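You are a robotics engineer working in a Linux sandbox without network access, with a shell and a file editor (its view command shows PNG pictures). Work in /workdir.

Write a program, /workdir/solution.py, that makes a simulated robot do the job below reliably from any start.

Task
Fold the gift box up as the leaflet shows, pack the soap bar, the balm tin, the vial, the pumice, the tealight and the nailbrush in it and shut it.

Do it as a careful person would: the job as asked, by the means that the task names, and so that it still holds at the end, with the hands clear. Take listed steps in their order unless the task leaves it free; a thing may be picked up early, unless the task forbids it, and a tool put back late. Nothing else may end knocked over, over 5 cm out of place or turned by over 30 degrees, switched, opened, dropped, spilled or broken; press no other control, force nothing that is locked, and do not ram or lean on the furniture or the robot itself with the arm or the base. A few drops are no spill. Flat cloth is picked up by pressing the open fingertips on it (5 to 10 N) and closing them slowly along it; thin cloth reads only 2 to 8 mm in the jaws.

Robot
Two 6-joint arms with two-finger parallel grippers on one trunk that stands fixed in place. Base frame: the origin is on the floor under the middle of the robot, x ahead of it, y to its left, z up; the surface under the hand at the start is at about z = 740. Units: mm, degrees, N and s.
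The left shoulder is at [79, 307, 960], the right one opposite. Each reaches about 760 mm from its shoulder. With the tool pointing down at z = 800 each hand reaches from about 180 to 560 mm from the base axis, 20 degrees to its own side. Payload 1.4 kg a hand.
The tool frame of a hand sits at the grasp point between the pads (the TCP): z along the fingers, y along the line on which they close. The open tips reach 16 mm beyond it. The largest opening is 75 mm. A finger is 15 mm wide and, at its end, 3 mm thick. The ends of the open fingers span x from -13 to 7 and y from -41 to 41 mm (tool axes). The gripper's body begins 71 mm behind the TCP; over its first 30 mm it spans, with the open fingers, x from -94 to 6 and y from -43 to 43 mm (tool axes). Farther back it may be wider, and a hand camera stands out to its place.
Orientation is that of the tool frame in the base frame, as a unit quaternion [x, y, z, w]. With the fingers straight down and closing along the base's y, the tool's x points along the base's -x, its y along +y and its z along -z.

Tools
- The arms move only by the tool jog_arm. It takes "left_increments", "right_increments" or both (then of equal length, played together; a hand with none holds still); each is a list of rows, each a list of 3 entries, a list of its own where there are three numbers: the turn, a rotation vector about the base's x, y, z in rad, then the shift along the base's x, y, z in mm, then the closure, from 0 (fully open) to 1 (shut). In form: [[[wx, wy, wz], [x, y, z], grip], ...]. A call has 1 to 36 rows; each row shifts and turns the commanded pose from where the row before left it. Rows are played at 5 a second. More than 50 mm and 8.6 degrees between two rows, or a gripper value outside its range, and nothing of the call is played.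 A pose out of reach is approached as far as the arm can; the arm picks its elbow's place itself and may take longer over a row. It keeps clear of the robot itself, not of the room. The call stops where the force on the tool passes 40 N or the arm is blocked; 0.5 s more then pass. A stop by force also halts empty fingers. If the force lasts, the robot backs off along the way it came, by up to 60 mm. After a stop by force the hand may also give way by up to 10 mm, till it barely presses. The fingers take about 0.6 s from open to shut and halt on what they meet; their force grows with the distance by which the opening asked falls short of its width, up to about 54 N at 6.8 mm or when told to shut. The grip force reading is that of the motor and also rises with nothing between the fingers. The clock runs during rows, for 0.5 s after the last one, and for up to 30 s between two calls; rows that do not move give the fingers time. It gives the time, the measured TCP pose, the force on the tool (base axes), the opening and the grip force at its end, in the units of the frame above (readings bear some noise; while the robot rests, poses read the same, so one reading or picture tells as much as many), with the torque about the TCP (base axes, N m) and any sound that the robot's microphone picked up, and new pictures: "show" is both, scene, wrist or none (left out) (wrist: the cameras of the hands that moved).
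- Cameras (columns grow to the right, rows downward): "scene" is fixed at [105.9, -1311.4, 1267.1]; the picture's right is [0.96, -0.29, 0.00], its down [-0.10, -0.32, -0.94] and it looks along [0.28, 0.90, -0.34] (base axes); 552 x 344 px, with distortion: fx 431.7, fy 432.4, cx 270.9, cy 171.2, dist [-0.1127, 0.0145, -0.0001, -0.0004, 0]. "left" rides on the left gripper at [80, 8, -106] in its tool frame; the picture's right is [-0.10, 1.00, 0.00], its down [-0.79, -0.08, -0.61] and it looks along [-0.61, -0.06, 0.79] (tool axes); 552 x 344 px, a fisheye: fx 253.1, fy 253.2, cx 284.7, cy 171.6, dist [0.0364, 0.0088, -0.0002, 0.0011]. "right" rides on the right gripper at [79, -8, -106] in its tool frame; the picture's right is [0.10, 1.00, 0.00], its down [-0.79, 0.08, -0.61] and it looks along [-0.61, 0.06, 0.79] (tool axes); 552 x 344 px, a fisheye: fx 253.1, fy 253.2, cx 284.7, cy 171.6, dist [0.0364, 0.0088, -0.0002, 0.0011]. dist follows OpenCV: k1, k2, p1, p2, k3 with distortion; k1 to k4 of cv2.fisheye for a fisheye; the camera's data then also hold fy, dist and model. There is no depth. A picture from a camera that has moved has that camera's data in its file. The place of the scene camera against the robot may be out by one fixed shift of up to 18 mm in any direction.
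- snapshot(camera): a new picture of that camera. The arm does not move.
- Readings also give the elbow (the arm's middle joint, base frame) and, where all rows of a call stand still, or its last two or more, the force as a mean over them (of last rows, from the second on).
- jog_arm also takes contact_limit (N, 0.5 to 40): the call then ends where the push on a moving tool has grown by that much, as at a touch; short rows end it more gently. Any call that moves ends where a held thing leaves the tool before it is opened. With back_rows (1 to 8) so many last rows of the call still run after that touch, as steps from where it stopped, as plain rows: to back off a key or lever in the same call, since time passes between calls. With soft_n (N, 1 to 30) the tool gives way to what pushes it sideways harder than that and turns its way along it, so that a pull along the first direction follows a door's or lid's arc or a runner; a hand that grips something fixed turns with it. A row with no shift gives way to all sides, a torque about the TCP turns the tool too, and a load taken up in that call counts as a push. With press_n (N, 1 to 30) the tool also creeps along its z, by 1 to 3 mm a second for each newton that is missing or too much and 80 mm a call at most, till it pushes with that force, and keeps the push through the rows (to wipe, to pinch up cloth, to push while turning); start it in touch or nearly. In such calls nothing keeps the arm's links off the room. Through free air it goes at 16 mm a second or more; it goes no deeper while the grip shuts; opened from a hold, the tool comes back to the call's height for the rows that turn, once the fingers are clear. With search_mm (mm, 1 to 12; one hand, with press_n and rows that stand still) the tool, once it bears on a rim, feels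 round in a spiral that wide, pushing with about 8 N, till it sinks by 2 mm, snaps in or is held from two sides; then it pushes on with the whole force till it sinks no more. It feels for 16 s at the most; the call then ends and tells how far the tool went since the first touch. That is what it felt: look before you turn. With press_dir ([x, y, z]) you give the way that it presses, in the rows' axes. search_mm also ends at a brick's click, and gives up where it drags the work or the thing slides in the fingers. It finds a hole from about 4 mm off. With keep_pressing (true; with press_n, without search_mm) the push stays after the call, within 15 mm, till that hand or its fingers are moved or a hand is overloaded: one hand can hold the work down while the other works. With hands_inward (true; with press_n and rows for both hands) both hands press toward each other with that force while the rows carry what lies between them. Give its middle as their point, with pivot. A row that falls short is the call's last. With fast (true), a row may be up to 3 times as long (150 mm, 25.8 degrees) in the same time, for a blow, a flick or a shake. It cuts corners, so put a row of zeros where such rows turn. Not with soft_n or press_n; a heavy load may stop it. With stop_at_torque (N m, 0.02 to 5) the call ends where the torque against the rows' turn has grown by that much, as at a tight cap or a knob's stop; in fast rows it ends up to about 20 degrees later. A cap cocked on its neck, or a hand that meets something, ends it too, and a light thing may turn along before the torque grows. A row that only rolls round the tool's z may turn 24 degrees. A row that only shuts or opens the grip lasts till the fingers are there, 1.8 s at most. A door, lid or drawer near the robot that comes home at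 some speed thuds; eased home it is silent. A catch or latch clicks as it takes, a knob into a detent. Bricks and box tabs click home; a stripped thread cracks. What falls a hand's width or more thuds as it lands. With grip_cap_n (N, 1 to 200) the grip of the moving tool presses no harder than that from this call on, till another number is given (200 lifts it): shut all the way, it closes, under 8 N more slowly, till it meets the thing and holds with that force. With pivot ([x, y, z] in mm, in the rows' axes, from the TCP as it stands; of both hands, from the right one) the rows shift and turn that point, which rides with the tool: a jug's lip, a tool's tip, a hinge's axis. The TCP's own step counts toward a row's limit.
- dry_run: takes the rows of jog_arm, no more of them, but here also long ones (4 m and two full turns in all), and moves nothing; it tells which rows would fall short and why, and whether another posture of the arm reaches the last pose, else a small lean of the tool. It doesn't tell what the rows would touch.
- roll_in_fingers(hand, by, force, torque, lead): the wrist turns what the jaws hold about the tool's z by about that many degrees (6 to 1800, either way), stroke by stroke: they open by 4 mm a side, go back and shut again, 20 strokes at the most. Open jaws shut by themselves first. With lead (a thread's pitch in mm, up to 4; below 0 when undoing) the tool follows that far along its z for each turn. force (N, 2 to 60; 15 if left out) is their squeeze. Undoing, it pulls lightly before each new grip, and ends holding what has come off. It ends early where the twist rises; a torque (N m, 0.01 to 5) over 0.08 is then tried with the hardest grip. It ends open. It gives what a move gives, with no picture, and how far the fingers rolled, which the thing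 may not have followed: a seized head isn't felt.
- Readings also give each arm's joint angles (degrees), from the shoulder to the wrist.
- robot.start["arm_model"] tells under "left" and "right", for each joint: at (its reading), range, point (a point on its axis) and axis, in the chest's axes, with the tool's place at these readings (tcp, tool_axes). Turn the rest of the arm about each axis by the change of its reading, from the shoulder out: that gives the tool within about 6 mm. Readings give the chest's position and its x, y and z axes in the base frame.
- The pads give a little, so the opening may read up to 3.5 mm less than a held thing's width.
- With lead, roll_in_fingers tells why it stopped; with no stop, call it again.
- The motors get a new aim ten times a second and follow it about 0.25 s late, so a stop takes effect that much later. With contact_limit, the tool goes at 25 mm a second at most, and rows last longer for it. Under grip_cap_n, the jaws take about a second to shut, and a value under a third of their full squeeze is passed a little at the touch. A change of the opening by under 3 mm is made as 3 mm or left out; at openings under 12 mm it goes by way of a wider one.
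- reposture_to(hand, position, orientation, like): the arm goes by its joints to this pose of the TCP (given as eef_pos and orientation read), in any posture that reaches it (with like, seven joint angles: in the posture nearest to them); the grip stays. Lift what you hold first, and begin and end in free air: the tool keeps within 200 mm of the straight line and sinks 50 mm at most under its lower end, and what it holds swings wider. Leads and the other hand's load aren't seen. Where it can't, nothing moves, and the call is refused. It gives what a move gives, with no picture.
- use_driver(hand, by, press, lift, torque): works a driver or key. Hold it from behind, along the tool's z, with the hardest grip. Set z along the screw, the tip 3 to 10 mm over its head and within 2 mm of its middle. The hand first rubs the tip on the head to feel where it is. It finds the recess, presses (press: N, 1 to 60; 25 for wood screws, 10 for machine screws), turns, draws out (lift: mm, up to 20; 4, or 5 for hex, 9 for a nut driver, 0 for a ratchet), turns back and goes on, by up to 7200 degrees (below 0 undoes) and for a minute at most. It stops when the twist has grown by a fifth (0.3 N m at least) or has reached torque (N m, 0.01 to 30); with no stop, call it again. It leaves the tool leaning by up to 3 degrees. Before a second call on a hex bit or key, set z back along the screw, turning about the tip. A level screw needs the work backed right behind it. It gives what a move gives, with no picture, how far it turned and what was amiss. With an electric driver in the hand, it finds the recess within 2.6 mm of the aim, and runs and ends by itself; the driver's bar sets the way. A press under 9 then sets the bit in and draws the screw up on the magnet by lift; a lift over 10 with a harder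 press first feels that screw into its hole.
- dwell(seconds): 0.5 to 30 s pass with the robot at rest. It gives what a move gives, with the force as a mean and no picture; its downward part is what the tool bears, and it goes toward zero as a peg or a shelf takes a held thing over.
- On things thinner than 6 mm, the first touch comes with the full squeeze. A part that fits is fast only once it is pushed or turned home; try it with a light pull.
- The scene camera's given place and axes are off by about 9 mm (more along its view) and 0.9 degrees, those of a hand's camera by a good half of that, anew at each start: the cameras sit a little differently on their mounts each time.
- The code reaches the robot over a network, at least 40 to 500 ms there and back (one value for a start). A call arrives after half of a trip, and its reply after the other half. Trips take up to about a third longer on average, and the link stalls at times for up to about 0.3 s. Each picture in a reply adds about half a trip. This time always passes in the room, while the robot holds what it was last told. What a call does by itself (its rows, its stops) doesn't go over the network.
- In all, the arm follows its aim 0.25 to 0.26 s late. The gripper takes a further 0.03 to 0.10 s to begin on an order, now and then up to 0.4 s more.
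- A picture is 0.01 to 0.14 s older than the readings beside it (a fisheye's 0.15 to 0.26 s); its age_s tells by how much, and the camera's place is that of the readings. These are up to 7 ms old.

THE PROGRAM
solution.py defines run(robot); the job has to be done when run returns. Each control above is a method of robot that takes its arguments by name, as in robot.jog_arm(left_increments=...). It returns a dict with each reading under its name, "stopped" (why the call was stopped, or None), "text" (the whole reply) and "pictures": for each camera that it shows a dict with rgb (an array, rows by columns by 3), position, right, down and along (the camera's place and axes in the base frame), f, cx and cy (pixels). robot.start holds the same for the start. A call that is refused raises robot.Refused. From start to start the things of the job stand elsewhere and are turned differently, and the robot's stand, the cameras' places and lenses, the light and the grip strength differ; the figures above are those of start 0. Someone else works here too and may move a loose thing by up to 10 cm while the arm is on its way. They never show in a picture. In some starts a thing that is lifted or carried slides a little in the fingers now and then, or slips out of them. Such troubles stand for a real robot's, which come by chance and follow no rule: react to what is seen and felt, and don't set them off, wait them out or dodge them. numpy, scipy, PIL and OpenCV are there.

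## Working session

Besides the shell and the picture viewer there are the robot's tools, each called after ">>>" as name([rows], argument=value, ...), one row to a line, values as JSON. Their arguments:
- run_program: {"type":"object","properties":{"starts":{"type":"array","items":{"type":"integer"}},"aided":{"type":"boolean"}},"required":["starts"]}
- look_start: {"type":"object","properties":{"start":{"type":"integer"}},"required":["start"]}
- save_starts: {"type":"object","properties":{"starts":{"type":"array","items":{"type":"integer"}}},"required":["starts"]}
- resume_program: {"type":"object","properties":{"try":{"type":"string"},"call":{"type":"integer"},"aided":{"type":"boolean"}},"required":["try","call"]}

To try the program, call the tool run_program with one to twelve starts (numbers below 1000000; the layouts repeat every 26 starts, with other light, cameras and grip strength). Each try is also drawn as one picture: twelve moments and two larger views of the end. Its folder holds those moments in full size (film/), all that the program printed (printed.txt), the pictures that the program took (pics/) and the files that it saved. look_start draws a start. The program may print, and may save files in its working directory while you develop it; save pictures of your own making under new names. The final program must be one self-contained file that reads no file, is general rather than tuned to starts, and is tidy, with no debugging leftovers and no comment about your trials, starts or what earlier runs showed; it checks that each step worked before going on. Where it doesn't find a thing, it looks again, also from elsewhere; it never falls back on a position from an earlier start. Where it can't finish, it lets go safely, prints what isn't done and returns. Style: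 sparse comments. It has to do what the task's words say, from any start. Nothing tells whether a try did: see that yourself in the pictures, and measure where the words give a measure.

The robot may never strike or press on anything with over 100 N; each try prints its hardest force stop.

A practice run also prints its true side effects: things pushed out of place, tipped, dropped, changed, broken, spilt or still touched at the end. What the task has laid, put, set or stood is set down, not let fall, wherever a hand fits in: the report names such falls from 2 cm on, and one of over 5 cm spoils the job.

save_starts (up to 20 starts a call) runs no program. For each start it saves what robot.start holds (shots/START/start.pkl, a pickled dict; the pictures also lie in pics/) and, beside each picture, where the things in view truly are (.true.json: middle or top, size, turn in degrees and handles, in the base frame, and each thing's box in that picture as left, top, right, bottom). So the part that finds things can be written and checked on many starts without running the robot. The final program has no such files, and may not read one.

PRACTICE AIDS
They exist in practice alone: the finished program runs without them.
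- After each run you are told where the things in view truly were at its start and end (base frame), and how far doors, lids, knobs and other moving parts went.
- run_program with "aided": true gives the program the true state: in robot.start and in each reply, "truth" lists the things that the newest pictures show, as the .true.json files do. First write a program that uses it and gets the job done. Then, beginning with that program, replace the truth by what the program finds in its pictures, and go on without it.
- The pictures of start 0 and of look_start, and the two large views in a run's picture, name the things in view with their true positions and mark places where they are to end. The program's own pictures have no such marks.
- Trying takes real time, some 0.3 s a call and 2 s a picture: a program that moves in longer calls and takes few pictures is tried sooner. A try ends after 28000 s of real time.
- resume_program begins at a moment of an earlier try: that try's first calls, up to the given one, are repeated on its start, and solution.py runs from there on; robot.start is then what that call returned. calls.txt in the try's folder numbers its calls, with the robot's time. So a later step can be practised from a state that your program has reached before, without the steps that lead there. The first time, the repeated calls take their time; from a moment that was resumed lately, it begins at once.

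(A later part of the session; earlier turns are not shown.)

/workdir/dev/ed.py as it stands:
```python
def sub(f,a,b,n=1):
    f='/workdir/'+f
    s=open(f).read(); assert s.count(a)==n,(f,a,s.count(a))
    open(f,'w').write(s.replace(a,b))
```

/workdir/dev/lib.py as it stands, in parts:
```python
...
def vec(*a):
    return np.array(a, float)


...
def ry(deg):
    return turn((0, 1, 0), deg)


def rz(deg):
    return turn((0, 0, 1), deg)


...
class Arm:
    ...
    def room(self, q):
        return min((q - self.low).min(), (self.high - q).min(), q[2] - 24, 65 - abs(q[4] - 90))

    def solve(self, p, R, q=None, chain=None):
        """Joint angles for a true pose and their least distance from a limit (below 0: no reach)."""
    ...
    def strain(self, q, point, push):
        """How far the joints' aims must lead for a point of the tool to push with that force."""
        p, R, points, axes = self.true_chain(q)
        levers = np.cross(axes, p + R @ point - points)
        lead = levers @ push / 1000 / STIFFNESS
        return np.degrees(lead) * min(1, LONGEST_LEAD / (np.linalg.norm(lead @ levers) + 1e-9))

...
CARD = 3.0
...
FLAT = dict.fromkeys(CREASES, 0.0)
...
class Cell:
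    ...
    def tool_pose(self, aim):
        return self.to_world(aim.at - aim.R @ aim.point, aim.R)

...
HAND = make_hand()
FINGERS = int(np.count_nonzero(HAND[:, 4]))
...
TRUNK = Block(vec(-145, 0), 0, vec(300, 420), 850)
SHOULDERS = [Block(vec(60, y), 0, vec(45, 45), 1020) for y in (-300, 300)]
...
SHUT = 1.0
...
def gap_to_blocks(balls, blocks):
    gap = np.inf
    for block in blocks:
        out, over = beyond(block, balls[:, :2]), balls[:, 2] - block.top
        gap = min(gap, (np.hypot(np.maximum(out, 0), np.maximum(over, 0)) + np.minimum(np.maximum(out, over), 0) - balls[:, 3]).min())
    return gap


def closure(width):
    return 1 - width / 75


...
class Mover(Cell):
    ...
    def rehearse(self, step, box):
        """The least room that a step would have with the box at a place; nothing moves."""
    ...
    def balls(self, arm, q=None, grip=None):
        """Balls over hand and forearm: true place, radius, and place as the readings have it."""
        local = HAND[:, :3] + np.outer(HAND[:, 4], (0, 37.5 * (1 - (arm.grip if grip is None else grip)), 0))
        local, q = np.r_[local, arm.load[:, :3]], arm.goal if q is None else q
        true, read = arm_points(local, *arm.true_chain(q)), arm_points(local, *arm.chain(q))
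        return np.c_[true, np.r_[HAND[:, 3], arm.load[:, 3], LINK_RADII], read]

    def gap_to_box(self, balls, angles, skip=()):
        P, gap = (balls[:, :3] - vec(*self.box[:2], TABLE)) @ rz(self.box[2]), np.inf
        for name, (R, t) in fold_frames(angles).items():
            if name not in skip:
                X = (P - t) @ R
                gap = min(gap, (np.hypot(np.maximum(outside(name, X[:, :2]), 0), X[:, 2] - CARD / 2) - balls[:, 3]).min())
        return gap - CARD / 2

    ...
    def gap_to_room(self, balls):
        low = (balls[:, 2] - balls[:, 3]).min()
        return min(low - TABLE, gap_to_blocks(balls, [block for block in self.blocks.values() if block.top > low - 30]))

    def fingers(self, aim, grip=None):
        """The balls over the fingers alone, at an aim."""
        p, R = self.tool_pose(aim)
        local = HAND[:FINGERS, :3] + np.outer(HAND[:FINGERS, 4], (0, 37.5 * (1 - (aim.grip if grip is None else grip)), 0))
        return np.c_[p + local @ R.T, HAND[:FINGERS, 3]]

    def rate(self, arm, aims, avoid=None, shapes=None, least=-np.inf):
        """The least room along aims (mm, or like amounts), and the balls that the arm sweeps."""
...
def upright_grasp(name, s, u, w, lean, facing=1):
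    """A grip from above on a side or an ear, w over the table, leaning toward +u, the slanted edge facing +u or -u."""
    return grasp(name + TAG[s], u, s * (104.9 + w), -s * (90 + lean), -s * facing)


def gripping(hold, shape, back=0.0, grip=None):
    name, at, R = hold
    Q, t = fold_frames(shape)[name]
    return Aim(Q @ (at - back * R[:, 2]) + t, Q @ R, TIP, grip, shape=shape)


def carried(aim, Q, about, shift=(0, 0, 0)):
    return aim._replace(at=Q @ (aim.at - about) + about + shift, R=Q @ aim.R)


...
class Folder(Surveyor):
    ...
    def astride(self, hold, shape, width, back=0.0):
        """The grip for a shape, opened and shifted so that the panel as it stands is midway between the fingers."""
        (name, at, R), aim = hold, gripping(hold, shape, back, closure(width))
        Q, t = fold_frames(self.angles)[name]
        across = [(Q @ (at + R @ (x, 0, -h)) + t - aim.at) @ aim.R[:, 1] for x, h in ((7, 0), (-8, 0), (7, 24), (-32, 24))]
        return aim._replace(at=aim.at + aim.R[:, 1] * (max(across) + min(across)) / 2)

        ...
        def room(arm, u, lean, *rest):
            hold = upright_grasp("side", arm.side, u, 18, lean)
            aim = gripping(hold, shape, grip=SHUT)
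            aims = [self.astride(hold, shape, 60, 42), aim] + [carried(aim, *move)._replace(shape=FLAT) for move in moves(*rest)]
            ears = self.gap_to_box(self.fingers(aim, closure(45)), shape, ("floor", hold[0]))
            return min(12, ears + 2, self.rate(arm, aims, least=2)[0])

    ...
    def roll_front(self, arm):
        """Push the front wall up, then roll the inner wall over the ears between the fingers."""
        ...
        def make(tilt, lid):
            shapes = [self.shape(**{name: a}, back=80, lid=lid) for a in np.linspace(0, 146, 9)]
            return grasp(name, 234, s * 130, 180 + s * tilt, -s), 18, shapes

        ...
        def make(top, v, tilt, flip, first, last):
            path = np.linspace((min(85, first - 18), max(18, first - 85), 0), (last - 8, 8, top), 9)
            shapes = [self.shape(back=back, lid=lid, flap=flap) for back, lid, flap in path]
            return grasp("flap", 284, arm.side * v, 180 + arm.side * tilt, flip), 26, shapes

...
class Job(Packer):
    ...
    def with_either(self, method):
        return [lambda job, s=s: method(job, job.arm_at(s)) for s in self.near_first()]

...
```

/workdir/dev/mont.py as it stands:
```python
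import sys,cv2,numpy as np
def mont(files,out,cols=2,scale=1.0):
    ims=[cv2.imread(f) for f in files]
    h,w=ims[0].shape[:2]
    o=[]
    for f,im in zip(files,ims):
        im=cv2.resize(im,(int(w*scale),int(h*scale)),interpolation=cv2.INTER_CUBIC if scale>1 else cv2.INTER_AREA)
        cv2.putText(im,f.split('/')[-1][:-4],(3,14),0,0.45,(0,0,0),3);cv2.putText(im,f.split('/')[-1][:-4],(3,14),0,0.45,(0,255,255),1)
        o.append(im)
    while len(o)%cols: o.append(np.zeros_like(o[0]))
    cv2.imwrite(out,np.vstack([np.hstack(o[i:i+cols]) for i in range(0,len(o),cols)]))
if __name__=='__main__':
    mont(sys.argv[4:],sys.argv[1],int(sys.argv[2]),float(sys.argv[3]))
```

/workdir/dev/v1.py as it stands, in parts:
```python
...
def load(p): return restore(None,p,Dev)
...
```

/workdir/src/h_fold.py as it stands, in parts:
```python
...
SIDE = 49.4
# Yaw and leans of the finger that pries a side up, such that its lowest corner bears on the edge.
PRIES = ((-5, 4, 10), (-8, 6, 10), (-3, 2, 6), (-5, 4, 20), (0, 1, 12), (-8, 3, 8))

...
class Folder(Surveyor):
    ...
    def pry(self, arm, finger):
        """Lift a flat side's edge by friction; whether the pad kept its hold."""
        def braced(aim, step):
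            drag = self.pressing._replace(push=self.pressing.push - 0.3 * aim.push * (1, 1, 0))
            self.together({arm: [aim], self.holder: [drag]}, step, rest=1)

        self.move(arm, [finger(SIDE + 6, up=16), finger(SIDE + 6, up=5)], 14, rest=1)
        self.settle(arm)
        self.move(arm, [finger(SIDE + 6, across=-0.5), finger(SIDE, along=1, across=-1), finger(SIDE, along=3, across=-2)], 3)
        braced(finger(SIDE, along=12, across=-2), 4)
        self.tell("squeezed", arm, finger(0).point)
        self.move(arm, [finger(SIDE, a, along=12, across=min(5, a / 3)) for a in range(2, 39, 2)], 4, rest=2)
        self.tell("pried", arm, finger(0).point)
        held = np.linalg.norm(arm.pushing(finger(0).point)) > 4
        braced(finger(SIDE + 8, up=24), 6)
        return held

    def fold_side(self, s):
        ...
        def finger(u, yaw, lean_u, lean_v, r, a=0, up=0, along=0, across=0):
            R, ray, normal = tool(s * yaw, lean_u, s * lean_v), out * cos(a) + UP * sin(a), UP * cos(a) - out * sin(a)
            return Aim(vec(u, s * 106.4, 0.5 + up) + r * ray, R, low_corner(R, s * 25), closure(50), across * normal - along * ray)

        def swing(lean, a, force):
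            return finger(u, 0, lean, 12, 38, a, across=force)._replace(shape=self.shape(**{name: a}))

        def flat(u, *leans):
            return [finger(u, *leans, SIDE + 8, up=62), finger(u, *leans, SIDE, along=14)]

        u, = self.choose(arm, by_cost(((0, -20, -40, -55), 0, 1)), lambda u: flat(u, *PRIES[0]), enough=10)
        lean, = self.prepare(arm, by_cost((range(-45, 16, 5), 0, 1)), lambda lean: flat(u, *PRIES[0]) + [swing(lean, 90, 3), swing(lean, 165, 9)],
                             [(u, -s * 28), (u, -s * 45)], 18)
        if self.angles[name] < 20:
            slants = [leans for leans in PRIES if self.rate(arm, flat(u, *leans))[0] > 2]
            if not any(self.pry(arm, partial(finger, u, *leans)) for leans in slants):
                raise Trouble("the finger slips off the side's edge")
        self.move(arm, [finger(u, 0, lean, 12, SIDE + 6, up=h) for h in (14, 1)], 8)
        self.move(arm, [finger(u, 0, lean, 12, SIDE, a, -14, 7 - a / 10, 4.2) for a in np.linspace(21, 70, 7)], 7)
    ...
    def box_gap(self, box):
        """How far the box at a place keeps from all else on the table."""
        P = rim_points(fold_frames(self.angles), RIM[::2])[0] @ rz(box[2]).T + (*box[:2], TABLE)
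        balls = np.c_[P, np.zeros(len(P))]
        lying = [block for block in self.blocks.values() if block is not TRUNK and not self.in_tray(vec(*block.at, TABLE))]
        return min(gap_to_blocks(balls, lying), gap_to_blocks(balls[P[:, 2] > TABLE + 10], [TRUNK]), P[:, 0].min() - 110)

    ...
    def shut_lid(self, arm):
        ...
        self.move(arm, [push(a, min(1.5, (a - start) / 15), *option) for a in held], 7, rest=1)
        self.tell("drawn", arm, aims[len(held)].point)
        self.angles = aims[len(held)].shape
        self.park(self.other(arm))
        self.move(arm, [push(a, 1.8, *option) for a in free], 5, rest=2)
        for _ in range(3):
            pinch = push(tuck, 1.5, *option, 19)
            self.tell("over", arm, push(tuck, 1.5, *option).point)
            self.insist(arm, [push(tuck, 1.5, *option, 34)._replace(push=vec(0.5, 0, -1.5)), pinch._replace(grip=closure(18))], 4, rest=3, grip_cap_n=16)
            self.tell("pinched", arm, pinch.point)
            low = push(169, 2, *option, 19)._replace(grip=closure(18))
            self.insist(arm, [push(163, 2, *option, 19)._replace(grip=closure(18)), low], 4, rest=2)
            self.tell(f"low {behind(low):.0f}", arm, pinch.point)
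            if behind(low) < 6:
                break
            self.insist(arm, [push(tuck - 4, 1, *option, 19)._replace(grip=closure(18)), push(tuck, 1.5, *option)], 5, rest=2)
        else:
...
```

```bash
cd /workdir && cut -c1-190 runs/065_start24/log.txt | head -40
```

```text
FROM /workdir/runs/062_start24/09.state 0.6039999999999668
===== 10 shut the lid
 plan right [30, 15] None 22
 plan left [0, -30, 55] None 10
hold front t1152 c494 l tip[-71,30,24] lag[2,-0,3] P[1.1,-3.5,-3.2] w8.8 box[338.0,-41.0,-3.0] 
on t1157 c497 r tip[226,-29,129] lag[2,2,3] P[-0.2,0.0,-1.6] w59.8 box[338.0,-40.0,-3.0] 
drawn t1164 c498 r tip[45,-30,181] lag[-6,-0,-9] P[2.4,0.2,-3.3] w59.6 box[338.0,-40.0,-2.0] lid=25
over t1179 c502 r tip[-33,-30,98] lag[-1,-0,-0] P[0.9,-0.6,-3.8] w59.6 box[331.0,-43.0,-5.0] lid=65 wingR=87
pinched t1183 c504 r tip[-25,-30,110] lag[6,0,11] P[1.0,0.2,-8.6] w47.5 box[331.0,-42.0,-5.0] flap=101 lid=61
low -2 t1188 c506 r tip[-42,-29,73] lag[-3,1,-2] P[1.2,-0.7,-3.8] w21.2 box[331.0,-43.0,-5.0] flap=139 lid=77
170 2.5 -1 t1190 c507 r tip[-41,-29,72] lag[-1,1,-1] P[-0.1,-0.3,-3.2] w33.6 flap=97 lid=79
171 2.5 -1 t1191 c508 r tip[-40,-29,70] lag[1,1,-1] P[-0.8,-0.1,-2.5] w60.3 box[330.0,-43.0,-5.0] flap=95 lid=80
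176 3 -3 t1193 c509 r tip[-42,-29,58] lag[-0,1,-3] P[-0.4,-0.3,-2.2] w60.3 flap=94 lid=86
180 5 -4 t1195 c510 r tip[-43,-29,49] lag[-1,1,-4] P[-0.5,-0.3,-3.1] w60.5 flap=90 lid=90
180 14 -8 t1196 c511 r tip[-45,-30,45] lag[-3,0,-8] P[-0.5,-0.3,-10.9] w60.5 box[329.0,-43.0,-5.0] flap=88 lid=92
off t1206 c513 r tip[-41,-28,115] lag[-3,2,1] P[-0.0,0.1,-1.0] w60.3 
 saw 515 right 328,-46,-5 d-0.9,-3.3,-0.3 n234 0.90 back=90±0.6(90) lid=87±0.7(92)
CHECKPOINT 10 call 515
cpu 3 angles front=89 top=90 inner=90 back=90 lid=87 flap=79 sideL=89 fearL=90 bearL=90 wingL=85 sideR=89 fearR=90 bearR=90 wingR=85
```

```bash
cd /workdir && cat dev/e32.py; cut -c1-150 runs/063_start5/log.txt | head -70; cat dev/v1.py; cat dev/ghost.py
```

```text
UPTO=1
def after(c):
    c.look(c.right, vec(0, 0, 0), {}, 300)
    s=-1; first=c.box[1]<0
    arm, name, out = c.arm_at(s), "side" + TAG[s], vec(0, s, 0)
    def finger(u, yaw, lean_u, lean_v, r, a=0, up=0, along=0, across=0, mid=False, fu=0):
        R, ray, normal = tool(s*yaw, lean_u, s * lean_v), out * cos(a) + UP * sin(a), UP * cos(a) - out * sin(a)
        return Aim(vec(u, s * 106.4, 0.5 + up) + r * ray, R, low_corner(R, s * 25), closure(50), across * normal - along * ray+(fu,0,0))
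    def flat(u, *leans): return [finger(u, *leans, SIDE + 8, up=62), finger(u, *leans, SIDE, along=14)]
    u=0
    c.prepare(arm, [(0,)], lambda k: flat(u, 0, 1, 12)+flat(u,0,1,30), [(u, -s * 28), (u, -s * 45)], 18)
    def braced(aim, step):
        drag = c.pressing._replace(push=c.pressing.push - 0.3 * aim.push * (1, 1, 0))
        c.together({arm: [aim], c.holder: [drag]}, step, rest=1)
    def trial(yaw,lu,lv,F,fu=0,top=11,hold=0):
        f=partial(finger,u,yaw,lu,lv)
        def st():
            p,R=c.to_box(*arm.pose()); return p+R@f(0).point,true_angles(c.reply).get(name,-9)
        c.move(arm, [f(SIDE + 6, up=16), f(SIDE + 6, up=5)], 14, rest=1); c.settle(arm)
        c.move(arm, [f(SIDE + 6, across=-0.5), f(SIDE, along=1, across=-1), f(SIDE, along=3, across=-2)], 3)
        t1,a1=st()
        braced(f(SIDE, along=F, across=-2,fu=fu), 4)
        t0,a0=st(); log(f"T {yaw},{lu},{lv} F{F} fu{fu} touch[{fmt(t1,1)}] a{a1:.1f} sq[{fmt(t0,1)}] a{a0:.1f} force[{fmt(rz(-c.box[2])@arm.force,1)}]"); o='  '
        for a in (2,4,6,7,8,9,10,11,12,13,14,15,16,18,20,22):
            c.move(arm,[f(SIDE,a,along=F,across=min(5,a/3),fu=fu)],4)
            t,b=st(); o+=f" {b:.1f}:{t[2]-t0[2]-SIDE*sin(b-a0):.1f},{t[0]-t0[0]:.1f}[{fmt(rz(-c.box[2])@arm.force)}]"
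            if s*t[1]<135: o+=' POP'; break
            if b>top:
                if hold: c.wait(hold); o+=f' held {st()[1]:.1f}'
                o+=' ok'; c.move(arm,[f(SIDE,0,along=3)],4); break
        log(o)
        braced(f(SIDE + 8, up=24), 6); log('   rest',st()[1])
    trial(-5,4,10,12)
    if first:
        trial(0,1,12,12,-3,9); trial(0,1,12,12,3,9); trial(0,1,30,20,0,9); trial(0,1,12,7,0,9)
    else:
        trial(0,1,12,12,0,5.5,10); trial(0,1,12,12,0,7,10); trial(0,1,12,12,0,12,0)
    c.leave(c.left,c.right)
===== 0 find the box and the things
 saw 10 left 377,-36,-35 d-2.0,-0.4,-2.6 n203 0.98 
 saw 12 left 377,-38,-32 d-2.4,-1.7,-0.3 n113 0.97 
 saw 14 left 378,-40,-32 d-1.3,-3.7,-0.3 n250 0.93 
 saw 16 left 377,-39,-32 d-2.0,-2.9,-0.5 n150 0.99 
 saw 18 left 377,-39,-32 d-1.9,-2.6,-0.4 n149 0.90 
 saw 20 left 377,-39,-32 d-1.7,-3.1,-0.3 n138 0.99 
 saw 23 right 375,-38,-32 d-3.6,-1.7,-0.3 n188 0.97 
 saw 25 right 374,-37,-32 d-5.4,-0.8,-0.5 n111 0.96 
 saw 27 right 374,-36,-32 d-5.5,0.1,-0.3 n163 0.92 
 saw 29 right 374,-36,-32 d-5.2,0.3,-0.3 n138 0.93 
 saw 31 right 374,-36,-32 d-5.1,0.3,-0.2 n193 0.92 
 saw 33 right 374,-36,-32 d-5.2,0.4,-0.2 n175 0.93 
 spotted 35 left soap[538,311,748 130 0.48]d-4,2 balm[472,261,748 0 0.33]d-1,2 vial[403,210,748 304 0.41]d-1,0 | not pumi0.32 teal0.33 nail0.11
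 spotted 37 right pumi[517,-411,748 58 0.83]d-5,0 teal[439,-379,748 0 0.81]d-4,-2 nail[361,-346,748 74 0.54]d-4,-2 | not soap0.00 balm0.00 vial0.05
CHECKPOINT 00 call 37
cpu 7 angles front=0 top=0 inner=0 back=0 lid=0 flap=0 sideL=0 fearL=0 bearL=0 wingL=0 sideR=0 fearR=0 bearR=0 wingR=0
 saw 40 right 374,-36,-32 d-5.0,-0.0,-0.0 n189 0.99 
 plan right [0] [0, 28, -20, -15, 20] 18
T -5,4,10 F12 fu0 touch[2.0,-152.9,0.1] a0.0 sq[3.3,-150.4,0.5] a0.1 force[0.1,-10.8,-0.4]
   2.4:0.4,-0.0[1,-9,-2] 4.9:0.5,0.1[0,-11,-2] 0.3:26.4,23.5[2,1,-2] POP
   rest 0.3
T 0,1,12 F12 fu-3 touch[2.6,-152.9,-0.5] a0.0 sq[3.4,-149.9,-0.0] a0.0 force[3.0,-9.2,-0.2]
   1.4:0.5,0.1[2,-11,-5] 5.3:0.2,0.0[3,-11,-2] 8.0:0.2,-0.1[2,-10,-2] 9.2:0.2,0.0[2,-11,-3] ok
   rest 1.1
T 0,1,12 F12 fu3 touch[1.2,-152.7,-0.4] a0.0 sq[2.7,-150.3,-0.1] a0.0 force[-0.6,-9.2,0.0]
   1.5:0.3,0.0[-1,-8,-3] 5.6:0.5,0.3[-2,-8,-4] 7.9:0.4,0.4[-2,-8,-3] 8.7:0.3,0.4[-2,-9,-3] 9.7:0.3,0.6[-2,-8,-3] ok
   rest 1.2
T 0,1,30 F20 fu0 touch[2.3,-153.1,0.2] a0.4 sq[3.9,-150.2,1.4] a0.5 force[-0.8,-12.5,-0.7]
   1.9:0.1,-0.1[-0,-11,-1] 6.5:0.1,0.0[0,-11,-2] 8.8:0.3,0.3[-1,-11,-4] 8.8:0.2,0.2[-0,-12,-4] 10.1:0.3,0.2[-1,-11,-2] ok
   rest 0.4
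T 0,1,12 F7 fu0 touch[1.4,-152.2,0.2] a0.0 sq[2.0,-151.2,0.4] a-0.0 force[-0.2,-6.1,0.7]
   2.6:0.2,0.0[-0,-4,1] 6.6:0.3,0.4[0,-2,-3] 0.2:17.2,13.3[1,-0,-2] POP
   rest 0.2
import sys,pickle; sys.path.insert(0,'/workdir/dev')
src=open('/workdir/dev/lib.py').read()+'\n'+open('/workdir/dev/devtools.py').read()
exec(src)
def load(p): return restore(None,p,Dev)
def plan_view(c,path='/workdir/tmp/m.png'):
    im=np.full((700,1300,3),255,np.uint8)
    px=lambda P: np.rint(np.c_[650-P[:,1],800-P[:,0]]).astype(np.int32)
    for k,b in c.blocks.items():
        cv2.polylines(im,[px(corners(b.half)@rz(b.turn)[:2,:2].T+b.at)],True,(255,0,0) if b.top<760 else (0,0,255))
    fr=fold_frames(c.angles)
    for n,f in BORDERS.items(): cv2.polylines(im,[px((f@fr[n][0].T+fr[n][1])@rz(c.box[2]).T+(*c.box[:2],0))],True,(0,128,0))
    cv2.imwrite(path,im)
if __name__=='__main__':
    c=load(sys.argv[1]); plan_view(c); print(c.box)
    for k,b in c.blocks.items(): print(k,b.at,round(b.turn),b.half,b.top)
import sys,pickle,time,traceback; sys.path.insert(0,'/workdir/dev')
import numpy as np
from lib import *
import lib
np.set_printoptions(precision=0,suppress=True,linewidth=170)
LAY=pickle.load(open('/workdir/dev/layouts.pkl','rb'))
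class Rob:
    def __init__(s,i): s.start=pickle.load(open(f'/workdir/shots/{i}/start.pkl','rb'))
class Ghost(Job):
    rows=0; notes=[]; pics=0; verbose=False
    def play(self,tracks,rest=0,show=None,**o):
        n=max(len(t) for t in tracks.values())+rest; self.rows+=n+2.5
        for arm,t in tracks.items():
            if t: arm.goal,arm.grip,arm.bias=t[-1]; arm.q=arm.goal.copy(); arm.width=75*(1-arm.grip)
        return {'stopped':None}
    def photograph(self,arm,goal=None):
        if goal is not None: self.travel(arm,goal,0.0,rest=2)
        self.pics+=1; self.shots=[Shot(arm,arm.q,None)]
    def glimpse_box(self,*a): pass
    def see_box(self,*a): return dict(share=1,count=100)
    def expect(self,*a): pass
    def wait(self,s): self.rows+=5*s
    def lock_front(self,arm,pinch):
        r=self.robot; c=self.clicks
        try: super().lock_front(arm,pinch)
        except Trouble as e:
            if 'click' not in str(e): raise
            self.move(arm,[pinch._replace(at=pinch.at+60*UP,grip=None)],14)
    def carry(self,arm,name,take,put):
        super().carry(arm,name,take,put)
        d=heading(put.R[:,0])-heading(take.R[:,0]); s=self.spots[name]
        self.set_spot(name,Spot(self.to_world(put.at)[0],s.turn+d,1))
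    def spot_things(self,arm,pic,middle,reach):
        return [n for n,s in self.spots.items() if np.abs(s.at-middle)[:2].max()<reach]
    def slide_box(self,way):
        self.notes=self.notes+[f"slide{way[-1]}"]; super().slide_box(way)
    def tell(self,tag,*a):
        if self.robot and tag.startswith('TROUBLE'): self.notes=self.notes+['!'+tag[8:50]]
        if self.robot and self.verbose and tag.startswith('reh'): print(tag)
    def note(self,arm,b):
        if self.robot: self.notes=self.notes+[f"{arm.name[0]}{b[0]:.0f}"]
def ghost(i,cls=Ghost):
    c=cls(Rob(i)); L=LAY[i%26]; c.box=L['box'].copy()
    c.boards=[Block(b[:2],b[2],BOARD,748) for b in L['boards']]
    at=L['shirt']+(198+146,-590)
    c.blocks.update(enumerate(c.boards+[Block(at,0,vec(146,250),TABLE+45),Block(at,0,vec(121,225),TABLE+120)]+[Block(p,0,vec(h,h),TABLE+z) for p in (L['shirt'],L['shirt']+(12,-1134)) for h,z in ((80,45),(55,120))]))
    for n,it in L['items'].items(): c.set_spot([k for k in THINGS if n in k or k in n][0],Spot(vec(*it[:2],748),it[2],1))
    return c
def survey(starts=range(26),first=1,last=99,cls=Ghost):
    for i in starts:
        c=ghost(i,cls); t=time.time(); b0=c.box.copy(); res='ok'
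        try:
            for k,(n,f) in enumerate(STEPS.items()):
                if first<=k<=last: c.notes=c.notes+[f'|{k}']; t1=time.time(); f(c); c.notes=c.notes+[f'({time.time()-t1:.0f}s)']*(time.time()-t1>20)
        except Trouble as e: res='FAIL '+str(e)
        print(i,b0,res,f'{c.rows/5:.0f}s p{c.pics} cpu{time.time()-t:.0f}',' '.join(c.notes).replace('.','').replace('  ',' '),flush=True)
if __name__=='__main__': survey([int(a) for a in sys.argv[1:]])
```

```bash
cd /workdir && python - <<'E'
import sys; sys.path.insert(0,'dev')
from ed import sub
f='src/h_fold.py'
sub(f,"PRIES = ((-5, 4, 10), (-8, 6, 10), (-3, 2, 6), (-5, 4, 20), (0, 1, 12), (-8, 3, 8))","PRIES = ((0, 1, 30), (0, 1, 20), (-5, 4, 10), (-3, 2, 30), (-8, 6, 10), (0, 1, 12))")
sub(f,"*PRIES[0]","*PRIES[-1]",2)
sub(f,"braced(finger(SIDE, along=12, across=-2), 4)","braced(finger(SIDE, along=14, across=-2), 4)")
sub(f,"[finger(SIDE, a, along=12, across=min(5, a / 3)) for a in range(2, 39, 2)]","[finger(SIDE, a, along=14, across=min(5, a / 3)) for a in np.r_[1:14:0.6, 14:39:2]]")
sub(f,"rest=3, grip_cap_n=16)","rest=3, grip_cap_n=25)")
E
python dev/build.py dev/e0.py; python dev/v1.py runs/062_start7/03.state; cat > tmp/t7.py <<'E'
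import sys; sys.path.insert(0,'/workdir/dev')
from v1 import *
c=load('/workdir/runs/062_start7/03.state')
print({k:round(v) for k,v in c.angles.items()})
for x in (355,362,370,375,380,385):
    for y in (-40,0,40):
        b=vec(x,y,0); print(b, round(c.box_gap(b)), [round(max(-99,c.rehearse(st,b))) for st in c.with_either(Job.roll_front)],flush=True)
E
OMP_NUM_THREADS=1 python tmp/t7.py
```

```text
[348.5  -7.   -2.1]
trunk [-145.    0.] 0 [300. 420.] 850
vial [537. 360.] 110 [30.5 15. ] 766.0
soap bar [394. 268.] 126 [27.5 18. ] 767.0
balm tin [467. 313.] 0 [20.5 20.5] 766.0
nailbrush [ 527. -345.] 72 [31. 14.] 767.0
pumice [ 368. -279.] 60 [28. 18.] 767.0
tealight [ 448. -312.] 0 [19. 19.] 764.0
0 [464. 312.] 32 [130.  60.] 748.0
1 [ 444. -312.] 156 [130.  60.] 748.0
2 [525. 601.] 45 [112.9 103. ] 785.0
3 [525. 601.] 45 [87.9 78. ] 860.0
4 [ 490.3 -560.5] 79 [64.4 80.1] 785.0
5 [ 490.3 -560.5] 79 [39.4 55.1] 860.0
6 [798.  32.] 90 [228. 122.] 785.0
7 [798.  32.] 90 [203.  97.] 860.0
{'front': 25, 'top': 0, 'inner': 0, 'back': 0, 'lid': 0, 'flap': 0, 'sideL': 88, 'fearL': 85, 'bearL': 90, 'wingL': 0, 'sideR': 83, 'fearR': 85, 'bearR': 86, 'wingR': 0}
[355. -40.   0.] 10 [-99, -99]
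[355.   0.   0.] 10 [-99, -99]
[355.  40.   0.] 10 [-99, -99]
[362. -40.   0.] 3 [-99, -99]
[362.   0.   0.] 3 [-99, -99]
[362.  40.   0.] 3 [-99, -99]
[370. -40.   0.] -5 [-99, 2]
[370.   0.   0.] -5 [-99, -99]
[370.  40.   0.] -5 [-99, -99]
[375. -40.   0.] -10 [5, 5]
[375.   0.   0.] -10 [4, 5]
[375.  40.   0.] -10 [3, 4]
[380. -40.   0.] -15 [9, 9]
[380.   0.   0.] -15 [8, 8]
[380.  40.   0.] -15 [7, 4]
[385. -40.   0.] -20 [11, 13]
[385.   0.   0.] -20 [11, 12]
[385.  40.   0.] -20 [11, 4]
```

View /workdir/tmp/m.png

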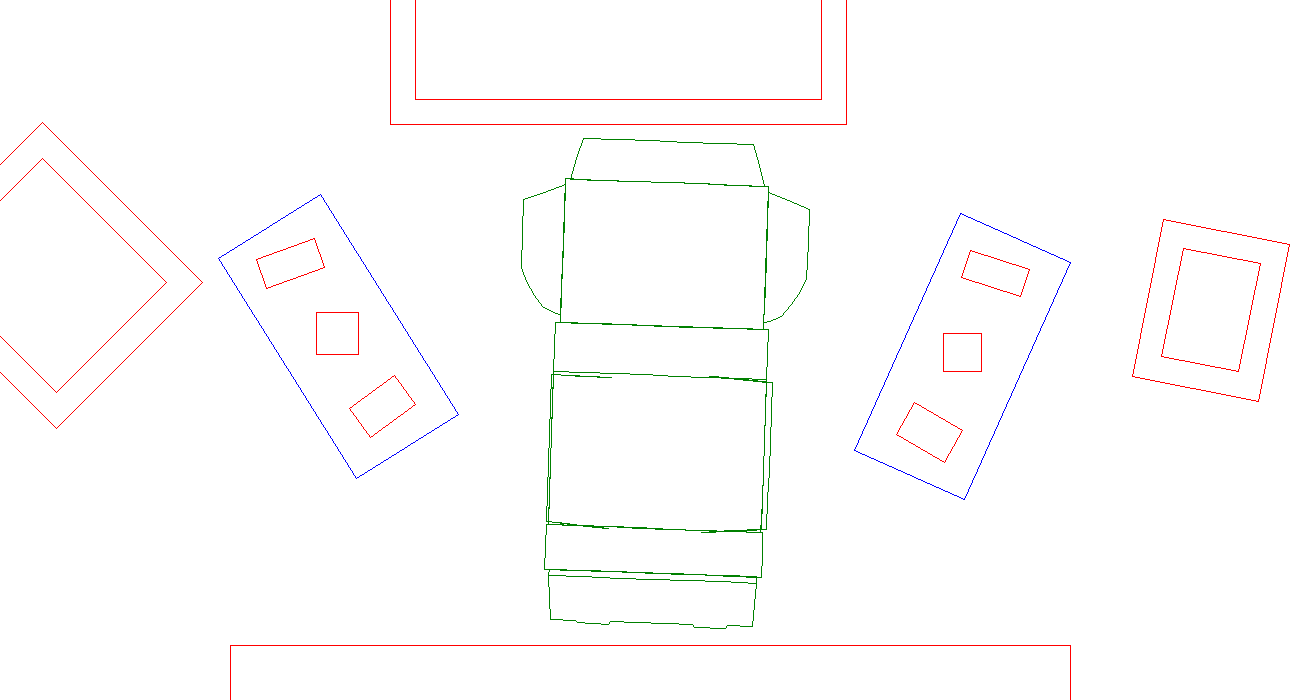

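```bash
cd /workdir && cat > tmp/t7.py <<'E'
import sys; sys.path.insert(0,'/workdir/dev')
from v1 import *
c=load('/workdir/runs/062_start7/03.state'); c.robot=None
class Stop(Exception): pass
def parts(c,arm,aim,q):
    q,free=arm.solve(*c.tool_pose(aim),q); b=c.balls(arm,q,aim.grip); lead=arm.strain(q,aim.point,rz(c.box[2])@aim.push); b2=c.balls(arm,q+lead,aim.grip)
    tr=gap_to_blocks(np.r_[b[9:],b2[FINGERS:]][:,[4,5,6,3]],[TRUNK])-9.5; sh=gap_to_blocks(np.r_[b[9:],b2[FINGERS:]][:,[4,5,6,3]],SHOULDERS)-9.5
    k=np.argmin([gap_to_blocks(x[None,[4,5,6,3]],[TRUNK]) for x in b2])
    return q,(2.5*free,2.5*arm.room(q+lead),tr,sh,c.gap_to_room(b[FINGERS:]),5+c.gap_to_box(b[FINGERS:],aim.shape or c.angles),k)
def prep(arm,options,make,places,force):
    for o in [(arm.side*v,lu,lv) for v in (20,59) for lu in (-10,10,25) for lv in (0,12)]:
        q=None; out=[]
        for aim in make(*o):
            q,p=parts(c,arm,aim,q); i=int(np.argmin(p[:-1])); out.append(f"{'JLTSRB'[i]}{p[i]:.0f}"+(f"#{p[-1]}" if i==2 else '')+(f" q{q.round().astype(int).tolist()}" if i<2 and p[i]<2 else ''))
        print(arm.name,o,*out)
    raise Stop
c.prepare=prep
for b in (vec(355,0,0),):
    c.box=b
    for arm in c.arms.values():
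        try: c.roll_front(arm)
        except Stop: pass
print(FINGERS,len(HAND),c.left.low,c.left.high)
E
OMP_NUM_THREADS=1 python tmp/t7.py; cat src/g_survey.py | sed -n 95,172p
```

```text
left (20, -10, 0) T-10#31 T-25#34 T45#45 B66 T77#37 B46
left (20, -10, 12) T-10#28 T-25#34 T46#45 B67 T80#37 B52
left (20, 10, 0) T-2#31 T-10#34 T50#45 B66 T77#37 B46
left (20, 10, 12) T-1#31 T-10#34 T51#45 B67 T80#37 B52
left (20, 25, 0) T5#31 T-3#37 T54#45 B66 T77#37 B46
left (20, 25, 12) T6#31 T-0#45 T54#45 B67 T80#37 B52
left (59, -10, 0) T-12#31 T-25#34 T44#45 B66 T77#37 B50
left (59, -10, 12) T-10#31 T-25#34 T45#45 B67 T80#37 B52
left (59, 10, 0) T-3#31 T-11#37 T50#45 B66 T77#37 B50
left (59, 10, 12) T-2#31 T-9#34 T51#45 B67 T80#37 B52
left (59, 25, 0) T5#31 T-3#37 T54#45 B66 T77#37 B50
left (59, 25, 12) T6#31 T-1#45 T54#45 B67 T80#37 B52
right (-20, -10, 0) T-15#12 T-27#15 T41#44 B66 T76#18 B49
right (-20, -10, 12) T-13#12 T-26#15 T43#44 B67 T79#18 B52
right (-20, 10, 0) T-6#12 T-14#18 T47#44 B66 T76#18 B49
right (-20, 10, 12) T-5#12 T-11#15 T49#44 B67 T79#18 B52
right (-20, 25, 0) T2#12 T-5#18 T51#44 B66 T76#18 B49
right (-20, 25, 12) T4#0 T-2#44 T52#44 B67 T79#18 B52
right (-59, -10, 0) T-16#12 T-26#15 T41#44 B66 T78#18 B50
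right (-59, -10, 12) T-13#12 T-25#15 T43#44 B67 T80#18 B49
right (-59, 10, 0) T-5#12 T-14#18 T48#44 B66 T78#18 B50
right (-59, 10, 12) T-3#12 T-9#15 T50#44 B67 T80#18 B49
right (-59, 25, 0) T4#12 T-3#18 T52#44 B66 T78#18 B50
right (-59, 25, 12) T5#12 T-2#44 T54#44 B67 T80#18 B49
38 58 [-148.  -88.    2.  -88.    2. -118.] [173. 118. 175.  88. 178. 118.]
        top = cv2.fillConvexPoly(np.zeros(votes.shape, np.uint8), cv2.convexHull(table[:, ::-1].astype(np.int32)), 1)
        flat = (GRID - self.box[:2]) @ rz(self.box[2])[:2, :2]
        known = [outside(name, flat) for name in PANELS] + [beyond(block, GRID) for block in self.boards]
        known += [np.linalg.norm(GRID - spot.at[:2], axis=-1) - 35 for spot in self.spots.values()]
        parts, count = ndimage.label(ndimage.binary_opening((votes < 0) & (top > 0) & (np.min(known, 0) > 10), iterations=3))
        blocks = []
        for k in range(1, count + 1):
            at, size, angle = cv2.minAreaRect(GRID[parts == k].astype(np.float32))
            half = vec(*size) / 2 + 4
            blocks += [Block(vec(*at), angle, half, TABLE + 45), Block(vec(*at), angle, np.maximum(half - 25, 0), TABLE + min(120, 2 * min(half)))]
        return blocks

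    def in_tray(self, at, margin=0):
        return (np.abs(self.to_box(at)[0][:2] - (2, 0)) < vec(72, 103) - margin).all()

    def spot_things(self, arm, pic, middle, reach):
        """Note the things that a picture shows near a place, and name them."""
        camera, found, sure = arm.camera(), {}, {}
        for name, thing in THINGS.items():
            spot = spot_thing(name, pic, camera, vec(*middle[:2], TABLE + 5), reach)
            around = square(spot.at[:2], 44, 4)
            rgb = from_above(pic, camera, around, BOARD_TOP)[0][np.linalg.norm(around - spot.at[:2], axis=-1) > 36]
            wood = (likeness(rgb, "wood", pic.white) > 0.2).mean() > 0.3
            height = TABLE + CARD if self.in_tray(spot.at) else BOARD_TOP if wood else TABLE
            found[name] = spot_thing(name, pic, camera, vec(*spot.at[:2], height), 8)
            expected = name in self.spots and np.linalg.norm((found[name].at - self.spots[name].at)[:2]) < 12
            sure[name] = found[name].score / thing.least * (1.8 if expected else 1)
        seen = []
        for name in sorted(found, key=lambda n: -sure[n]):
            if sure[name] > 1 and all(np.linalg.norm(found[name].at - found[n].at) > 25 for n in seen):
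                seen.append(name)
                self.set_spot(name, found[name])
        self.spotted(arm, pic, found, seen)
        return seen

    def spotted(self, *a):
        pass

    def set_spot(self, name, spot):
        thing, self.spots[name] = THINGS[name], spot
        self.blocks[name] = Block(spot.at[:2], spot.turn, vec(thing.long, thing.wide) / 2, spot.at[2] + thing.high)

    def nearest_arm(self, at):
        return self.left if at[1] > self.box[1] / 2 else self.right

    def look_for_things(self, arm, place, far, reach, shun=()):
        if self.in_tray(place, -60):
            self.park(self.other(arm))
        aim, yaw = self.view(arm, self.to_box(vec(*place[:2], BOARD_TOP + 10))[0], far, 0, 0, shun=shun)
        return self.spot_things(arm, self.photograph(arm, aim), place, reach), yaw

    def search(self, names, near):
        """Look for things near a place first, then over the box, then all over the table, with either camera."""
        places = sorted((vec(x, y, TABLE) for x in (300, 450, 600) for y in range(-525, 526, 150)), key=lambda p: np.linalg.norm(p[:2] - near[:2]))
        looks = [(self.nearest_arm(p), p) for p in [near, *places[:4], self.to_world(np.zeros(3))[0], *places[4:]]]
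        looks.insert(3, (self.other(looks[0][0]), near))
        for arm, place in looks:
            try:
                names = set(names) - set(self.look_for_things(arm, place, 290, 150)[0])
            except Trouble:
                continue
            if not names:
                return
        raise Trouble("not to be found: " + ", ".join(sorted(names)))

    def survey(self):
        self.blocks["unknown"] = Block(WORK[:2], 0, vec(900, 900), TABLE + 30)
        self.find_box()
        self.calibrate()
        self.find_boards()
        for board in self.boards:
            self.look_for_things(self.nearest_arm(board.at), vec(*board.at, TABLE), 290, 130)
        missing = [name for name in THINGS if name not in self.spots]
        if missing:
            bare = min(self.boards or [TRUNK], key=lambda b: sum(beyond(b, spot.at[:2]) < 0 for spot in self.spots.values()))
            self.search(missing, vec(*bare.at, TABLE))
        del self.blocks["unknown"]
        self.blocks.update(enumerate(self.boards + self.find_clutter()))
```

```bash
cd /workdir && python - <<'E'
import pickle,json,glob,numpy as np
L=pickle.load(open('dev/layouts.pkl','rb'))
print([(i,int(L[i]['shirt'][0]+198),int(L[i]['box'][0]),int(L[i]['box'][2])) for i in range(26)])
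E
ls shots/7/pics runs/062_start7/film | head -30; python dev/mont.py tmp/m.png 2 1.2 shots/7/pics/000_scene.png $(ls runs/062_start7/film/* | tail -3)
```

```text
[(0, 740, 391, 0), (1, 690, 362, -6), (2, 690, 376, -11), (3, 690, 342, 21), (4, 690, 337, 16), (5, 690, 379, -31), (6, 740, 379, -9), (7, 690, 330, -22), (8, 690, 401, 16), (9, 690, 317, -8), (10, 690, 361, -2), (11, 740, 430, -15), (12, 691, 364, 10), (13, 790, 460, 28), (14, 740, 428, 5), (15, 690, 404, 2), (16, 690, 340, -4), (17, 690, 390, 4), (18, 690, 337, 2), (19, 690, 340, 2), (20, 740, 378, 0), (21, 740, 390, 14), (22, 690, 389, 16), (23, 690, 365, -14), (24, 690, 333, -13), (25, 740, 362, 17)]
runs/062_start7/film:
00_0s.png
01_25s.png
02_52s.png
03_85s.png
04_112s.png
05_146s.png
06_188s.png
07_237s.png
08_299s.png
09_372s.png
10_460s.png
11_554s.png

shots/7/pics:
000_left.json
000_left.png
000_left.true.json
000_right.json
000_right.png
000_right.true.json
000_scene.json
000_scene.png
000_scene.true.json
```

View /workdir/tmp/m.png

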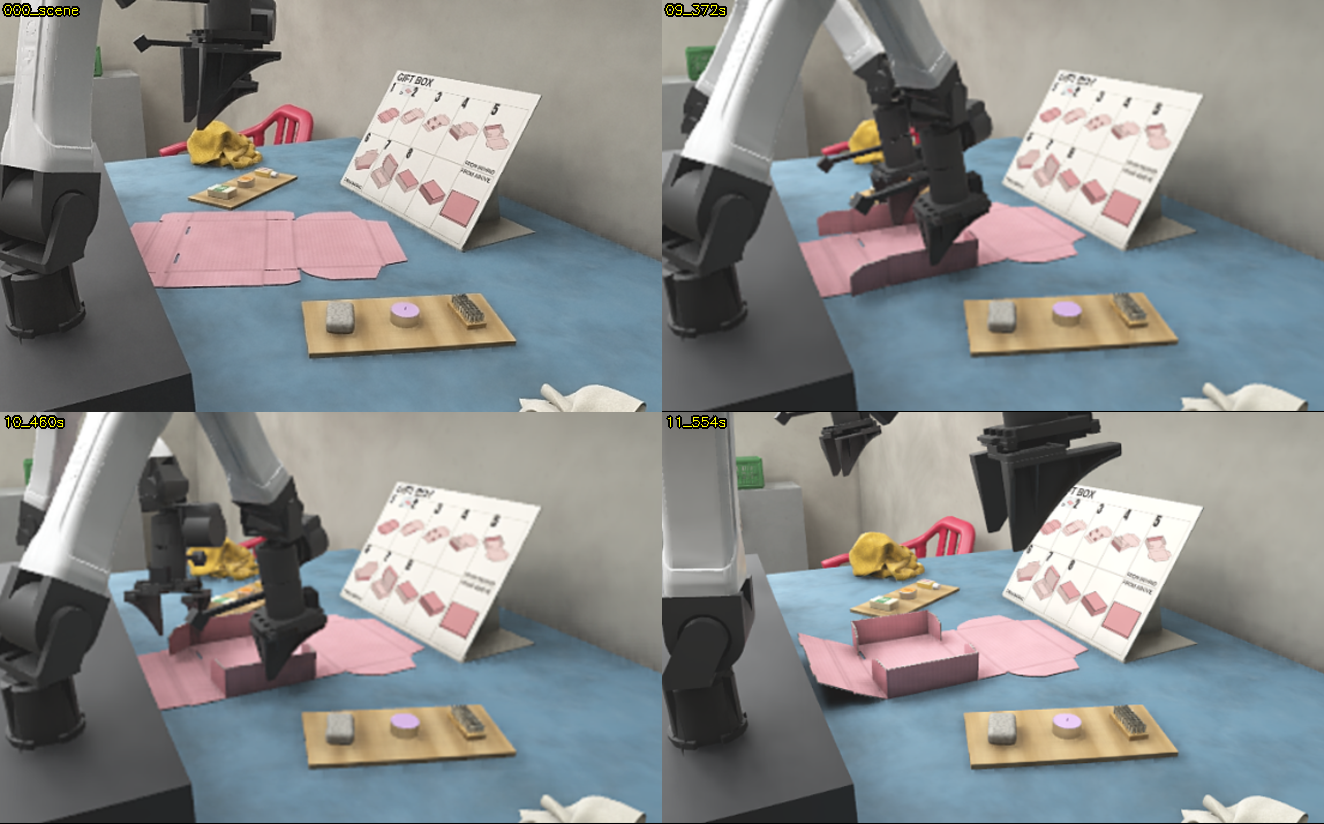

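```bash
cd /workdir && awk '/===== 3/,0' runs/062_start7/log.txt | cut -c1-170 | head -14; for s in 1 5 24; do awk '/===== 3/,/===== 4/' runs/062_start$s/log.txt | cut -c1-170 | grep -E "plan|tilted|saw"; done; cat > tmp/t7.py <<'E'
import sys; sys.path.insert(0,'/workdir/dev')
from v1 import *
c=load('/workdir/runs/062_start7/02.state'); c.robot=None
shape=c.shape(sideL=88,sideR=88)
def move(a,ahead,e=-1): return ry(e * a), vec(e * 76.6, 0, CARD / 2), vec(ahead * min(1, a / 30), 0, 0)
def room(arm,u,lean,top,ahead):
    hold = upright_grasp("side", arm.side, u, 18, lean); aim = gripping(hold, shape, grip=SHUT)
    aims = [c.astride(hold, shape, 60, 42), aim] + [carried(aim, *move(a,ahead))._replace(shape=FLAT) for a in np.linspace(0,top,4)[1:]]
    ears = c.gap_to_box(c.fingers(aim, closure(45)), shape, ("floor", hold[0]))
    return min(ears+2,c.rate(arm, aims, least=2)[0])
c.box=vec(348,-7,-2)
for top in (55,65,70,75,80):
    for ahead in (0,40,70,100):
        r=max((min(room(a,u,l,top,ahead) for a in c.arms.values()),u,l) for u in (-15,0,15,25) for l in (0,10,20,30,40))
        print(top,ahead,np.round(r),flush=True)
c=load('/workdir/runs/062_start7/03.state')
for f in (30,35,40,45):
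    c.angles['front']=f
    print(f,[(x,[round(max(-99,c.rehearse(st,vec(x,0,0)))) for st in c.with_either(Job.roll_front)]) for x in (340,350,360)],flush=True)
E
OMP_NUM_THREADS=1 python tmp/t7.py
```

```text
===== 3 fold up the front wall
 plan left [0, 0, 50, 40] None 11
hold sideL t500 c212 l tip[-1,106,14] lag[-1,-1,-4] P[0.3,0.5,2.0] w2.1 box[362.0,-3.0,0.0] sideL=88
hold sideR t500 c212 r tip[-2,-107,16] lag[-2,-0,-2] P[0.3,-0.5,2.1] w2.1 
tilted t509 c214 r tip[-8,-110,66] lag[-8,-3,-5] P[1.5,-0.2,-1.1] w1.9 box[368.0,-5.0,0.0] z799.0 tilt48 front=48
 saw 220 right 348,-7,-2 d-13.5,-3.0,-1.1 n202 1.03 sideL=88±0.7(86) sideR=83±1.9(87) front=25±0.9(24)
CHECKPOINT 03 call 220
cpu 9 angles front=25 top=0 inner=0 back=0 lid=0 flap=0 sideL=88 fearL=85 bearL=90 wingL=0 sideR=83 fearR=85 bearR=86 wingR=0
===== 4 roll the wall over the ears
TROUBLE there is no place on the table where the hands have room t522 c220 box[362.0,-4.0,-1.0] front=24 sideL=86
 saw 222 right 349,-7,-2 d-13.0,-3.1,-1.1 n207 1.06 sideL=87±0.7(86) sideR=83±1.4(87) front=25±0.8(24)
TROUBLE there is no place on the table where the hands have room t529 c222 
 saw 224 right 349,-7,-2 d-13.1,-3.1,-1.1 n203 1.03 sideL=86±0.7(86) sideR=83±1.3(87) front=25±0.8(24)
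TROUBLE there is no place on the table where the hands have room t536 c224 
 plan left [0, 0, 50, 40] None 12
tilted t408 c175 r tip[-6,-105,68] lag[-6,2,-2] P[4.1,0.1,-4.1] w2.1 box[368.0,-50.0,-6.0] z799.0 tilt48 front=48
 saw 181 right 367,-52,-6 d4.8,-0.3,-0.3 n182 1.01 sideL=87±0.7(87) sideR=87±1.3(87) front=25±0.9(25)
 plan left [0, 0, 65, 40] None 12
tilted t627 c285 r tip[-24,-108,73] lag[-5,-1,-5] P[3.5,0.3,-3.1] w2.0 box[373.0,-9.0,-1.0] z810.0 tilt64 fearR=87 fearL=87 front=64
 saw 291 right 373,-7,-1 d-6.6,-0.0,0.5 n217 0.91 sideL=87±0.7 sideR=89±0.5(89) front=34±0.8(34)
 plan left [0, 0, 65, 40] None 12
tilted t494 c204 r tip[-20,-106,75] lag[-1,0,-3] P[0.0,-0.2,-0.9] w2.1 box[372.0,-51.0,-1.0] z809.0 tilt62 fearL=87 front=62
 saw 210 right 378,-55,-1 d-1.4,-3.3,-0.1 n219 0.89 sideL=90±0.7 sideR=89±0.8(89) front=33±0.8(32)
55 0 [ 3. 25. 20.]
55 40 [11. 15.  0.]
55 70 [ 23. -15.   0.]
55 100 [ 31. -15.   0.]
65 0 [ 3. 25. 20.]
65 40 [ 3. 25. 20.]
65 70 [20.  0.  0.]
65 100 [ 25. -15.   0.]
70 0 [-5.  0. 30.]
70 40 [-2.  0. 30.]
70 70 [15.  0.  0.]
70 100 [21.  0.  0.]
75 0 [ -0. -15.  20.]
75 40 [-13.  15.  30.]
75 70 [11. 15.  0.]
75 100 [ 16. -15.  10.]
80 0 [-1. 25. 10.]
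80 40 [-2. 25.  0.]
80 70 [ 6. 25.  0.]
80 100 [ 12. -15.  10.]
30 [(340, [-99, -99]), (350, [-99, -99]), (360, [4, 4])]
35 [(340, [-99, -99]), (350, [-99, -99]), (360, [10, 10])]
40 [(340, [-99, -99]), (350, [7, 7]), (360, [11, 11])]
45 [(340, [5, 6]), (350, [11, 11]), (360, [13, 11])]
```

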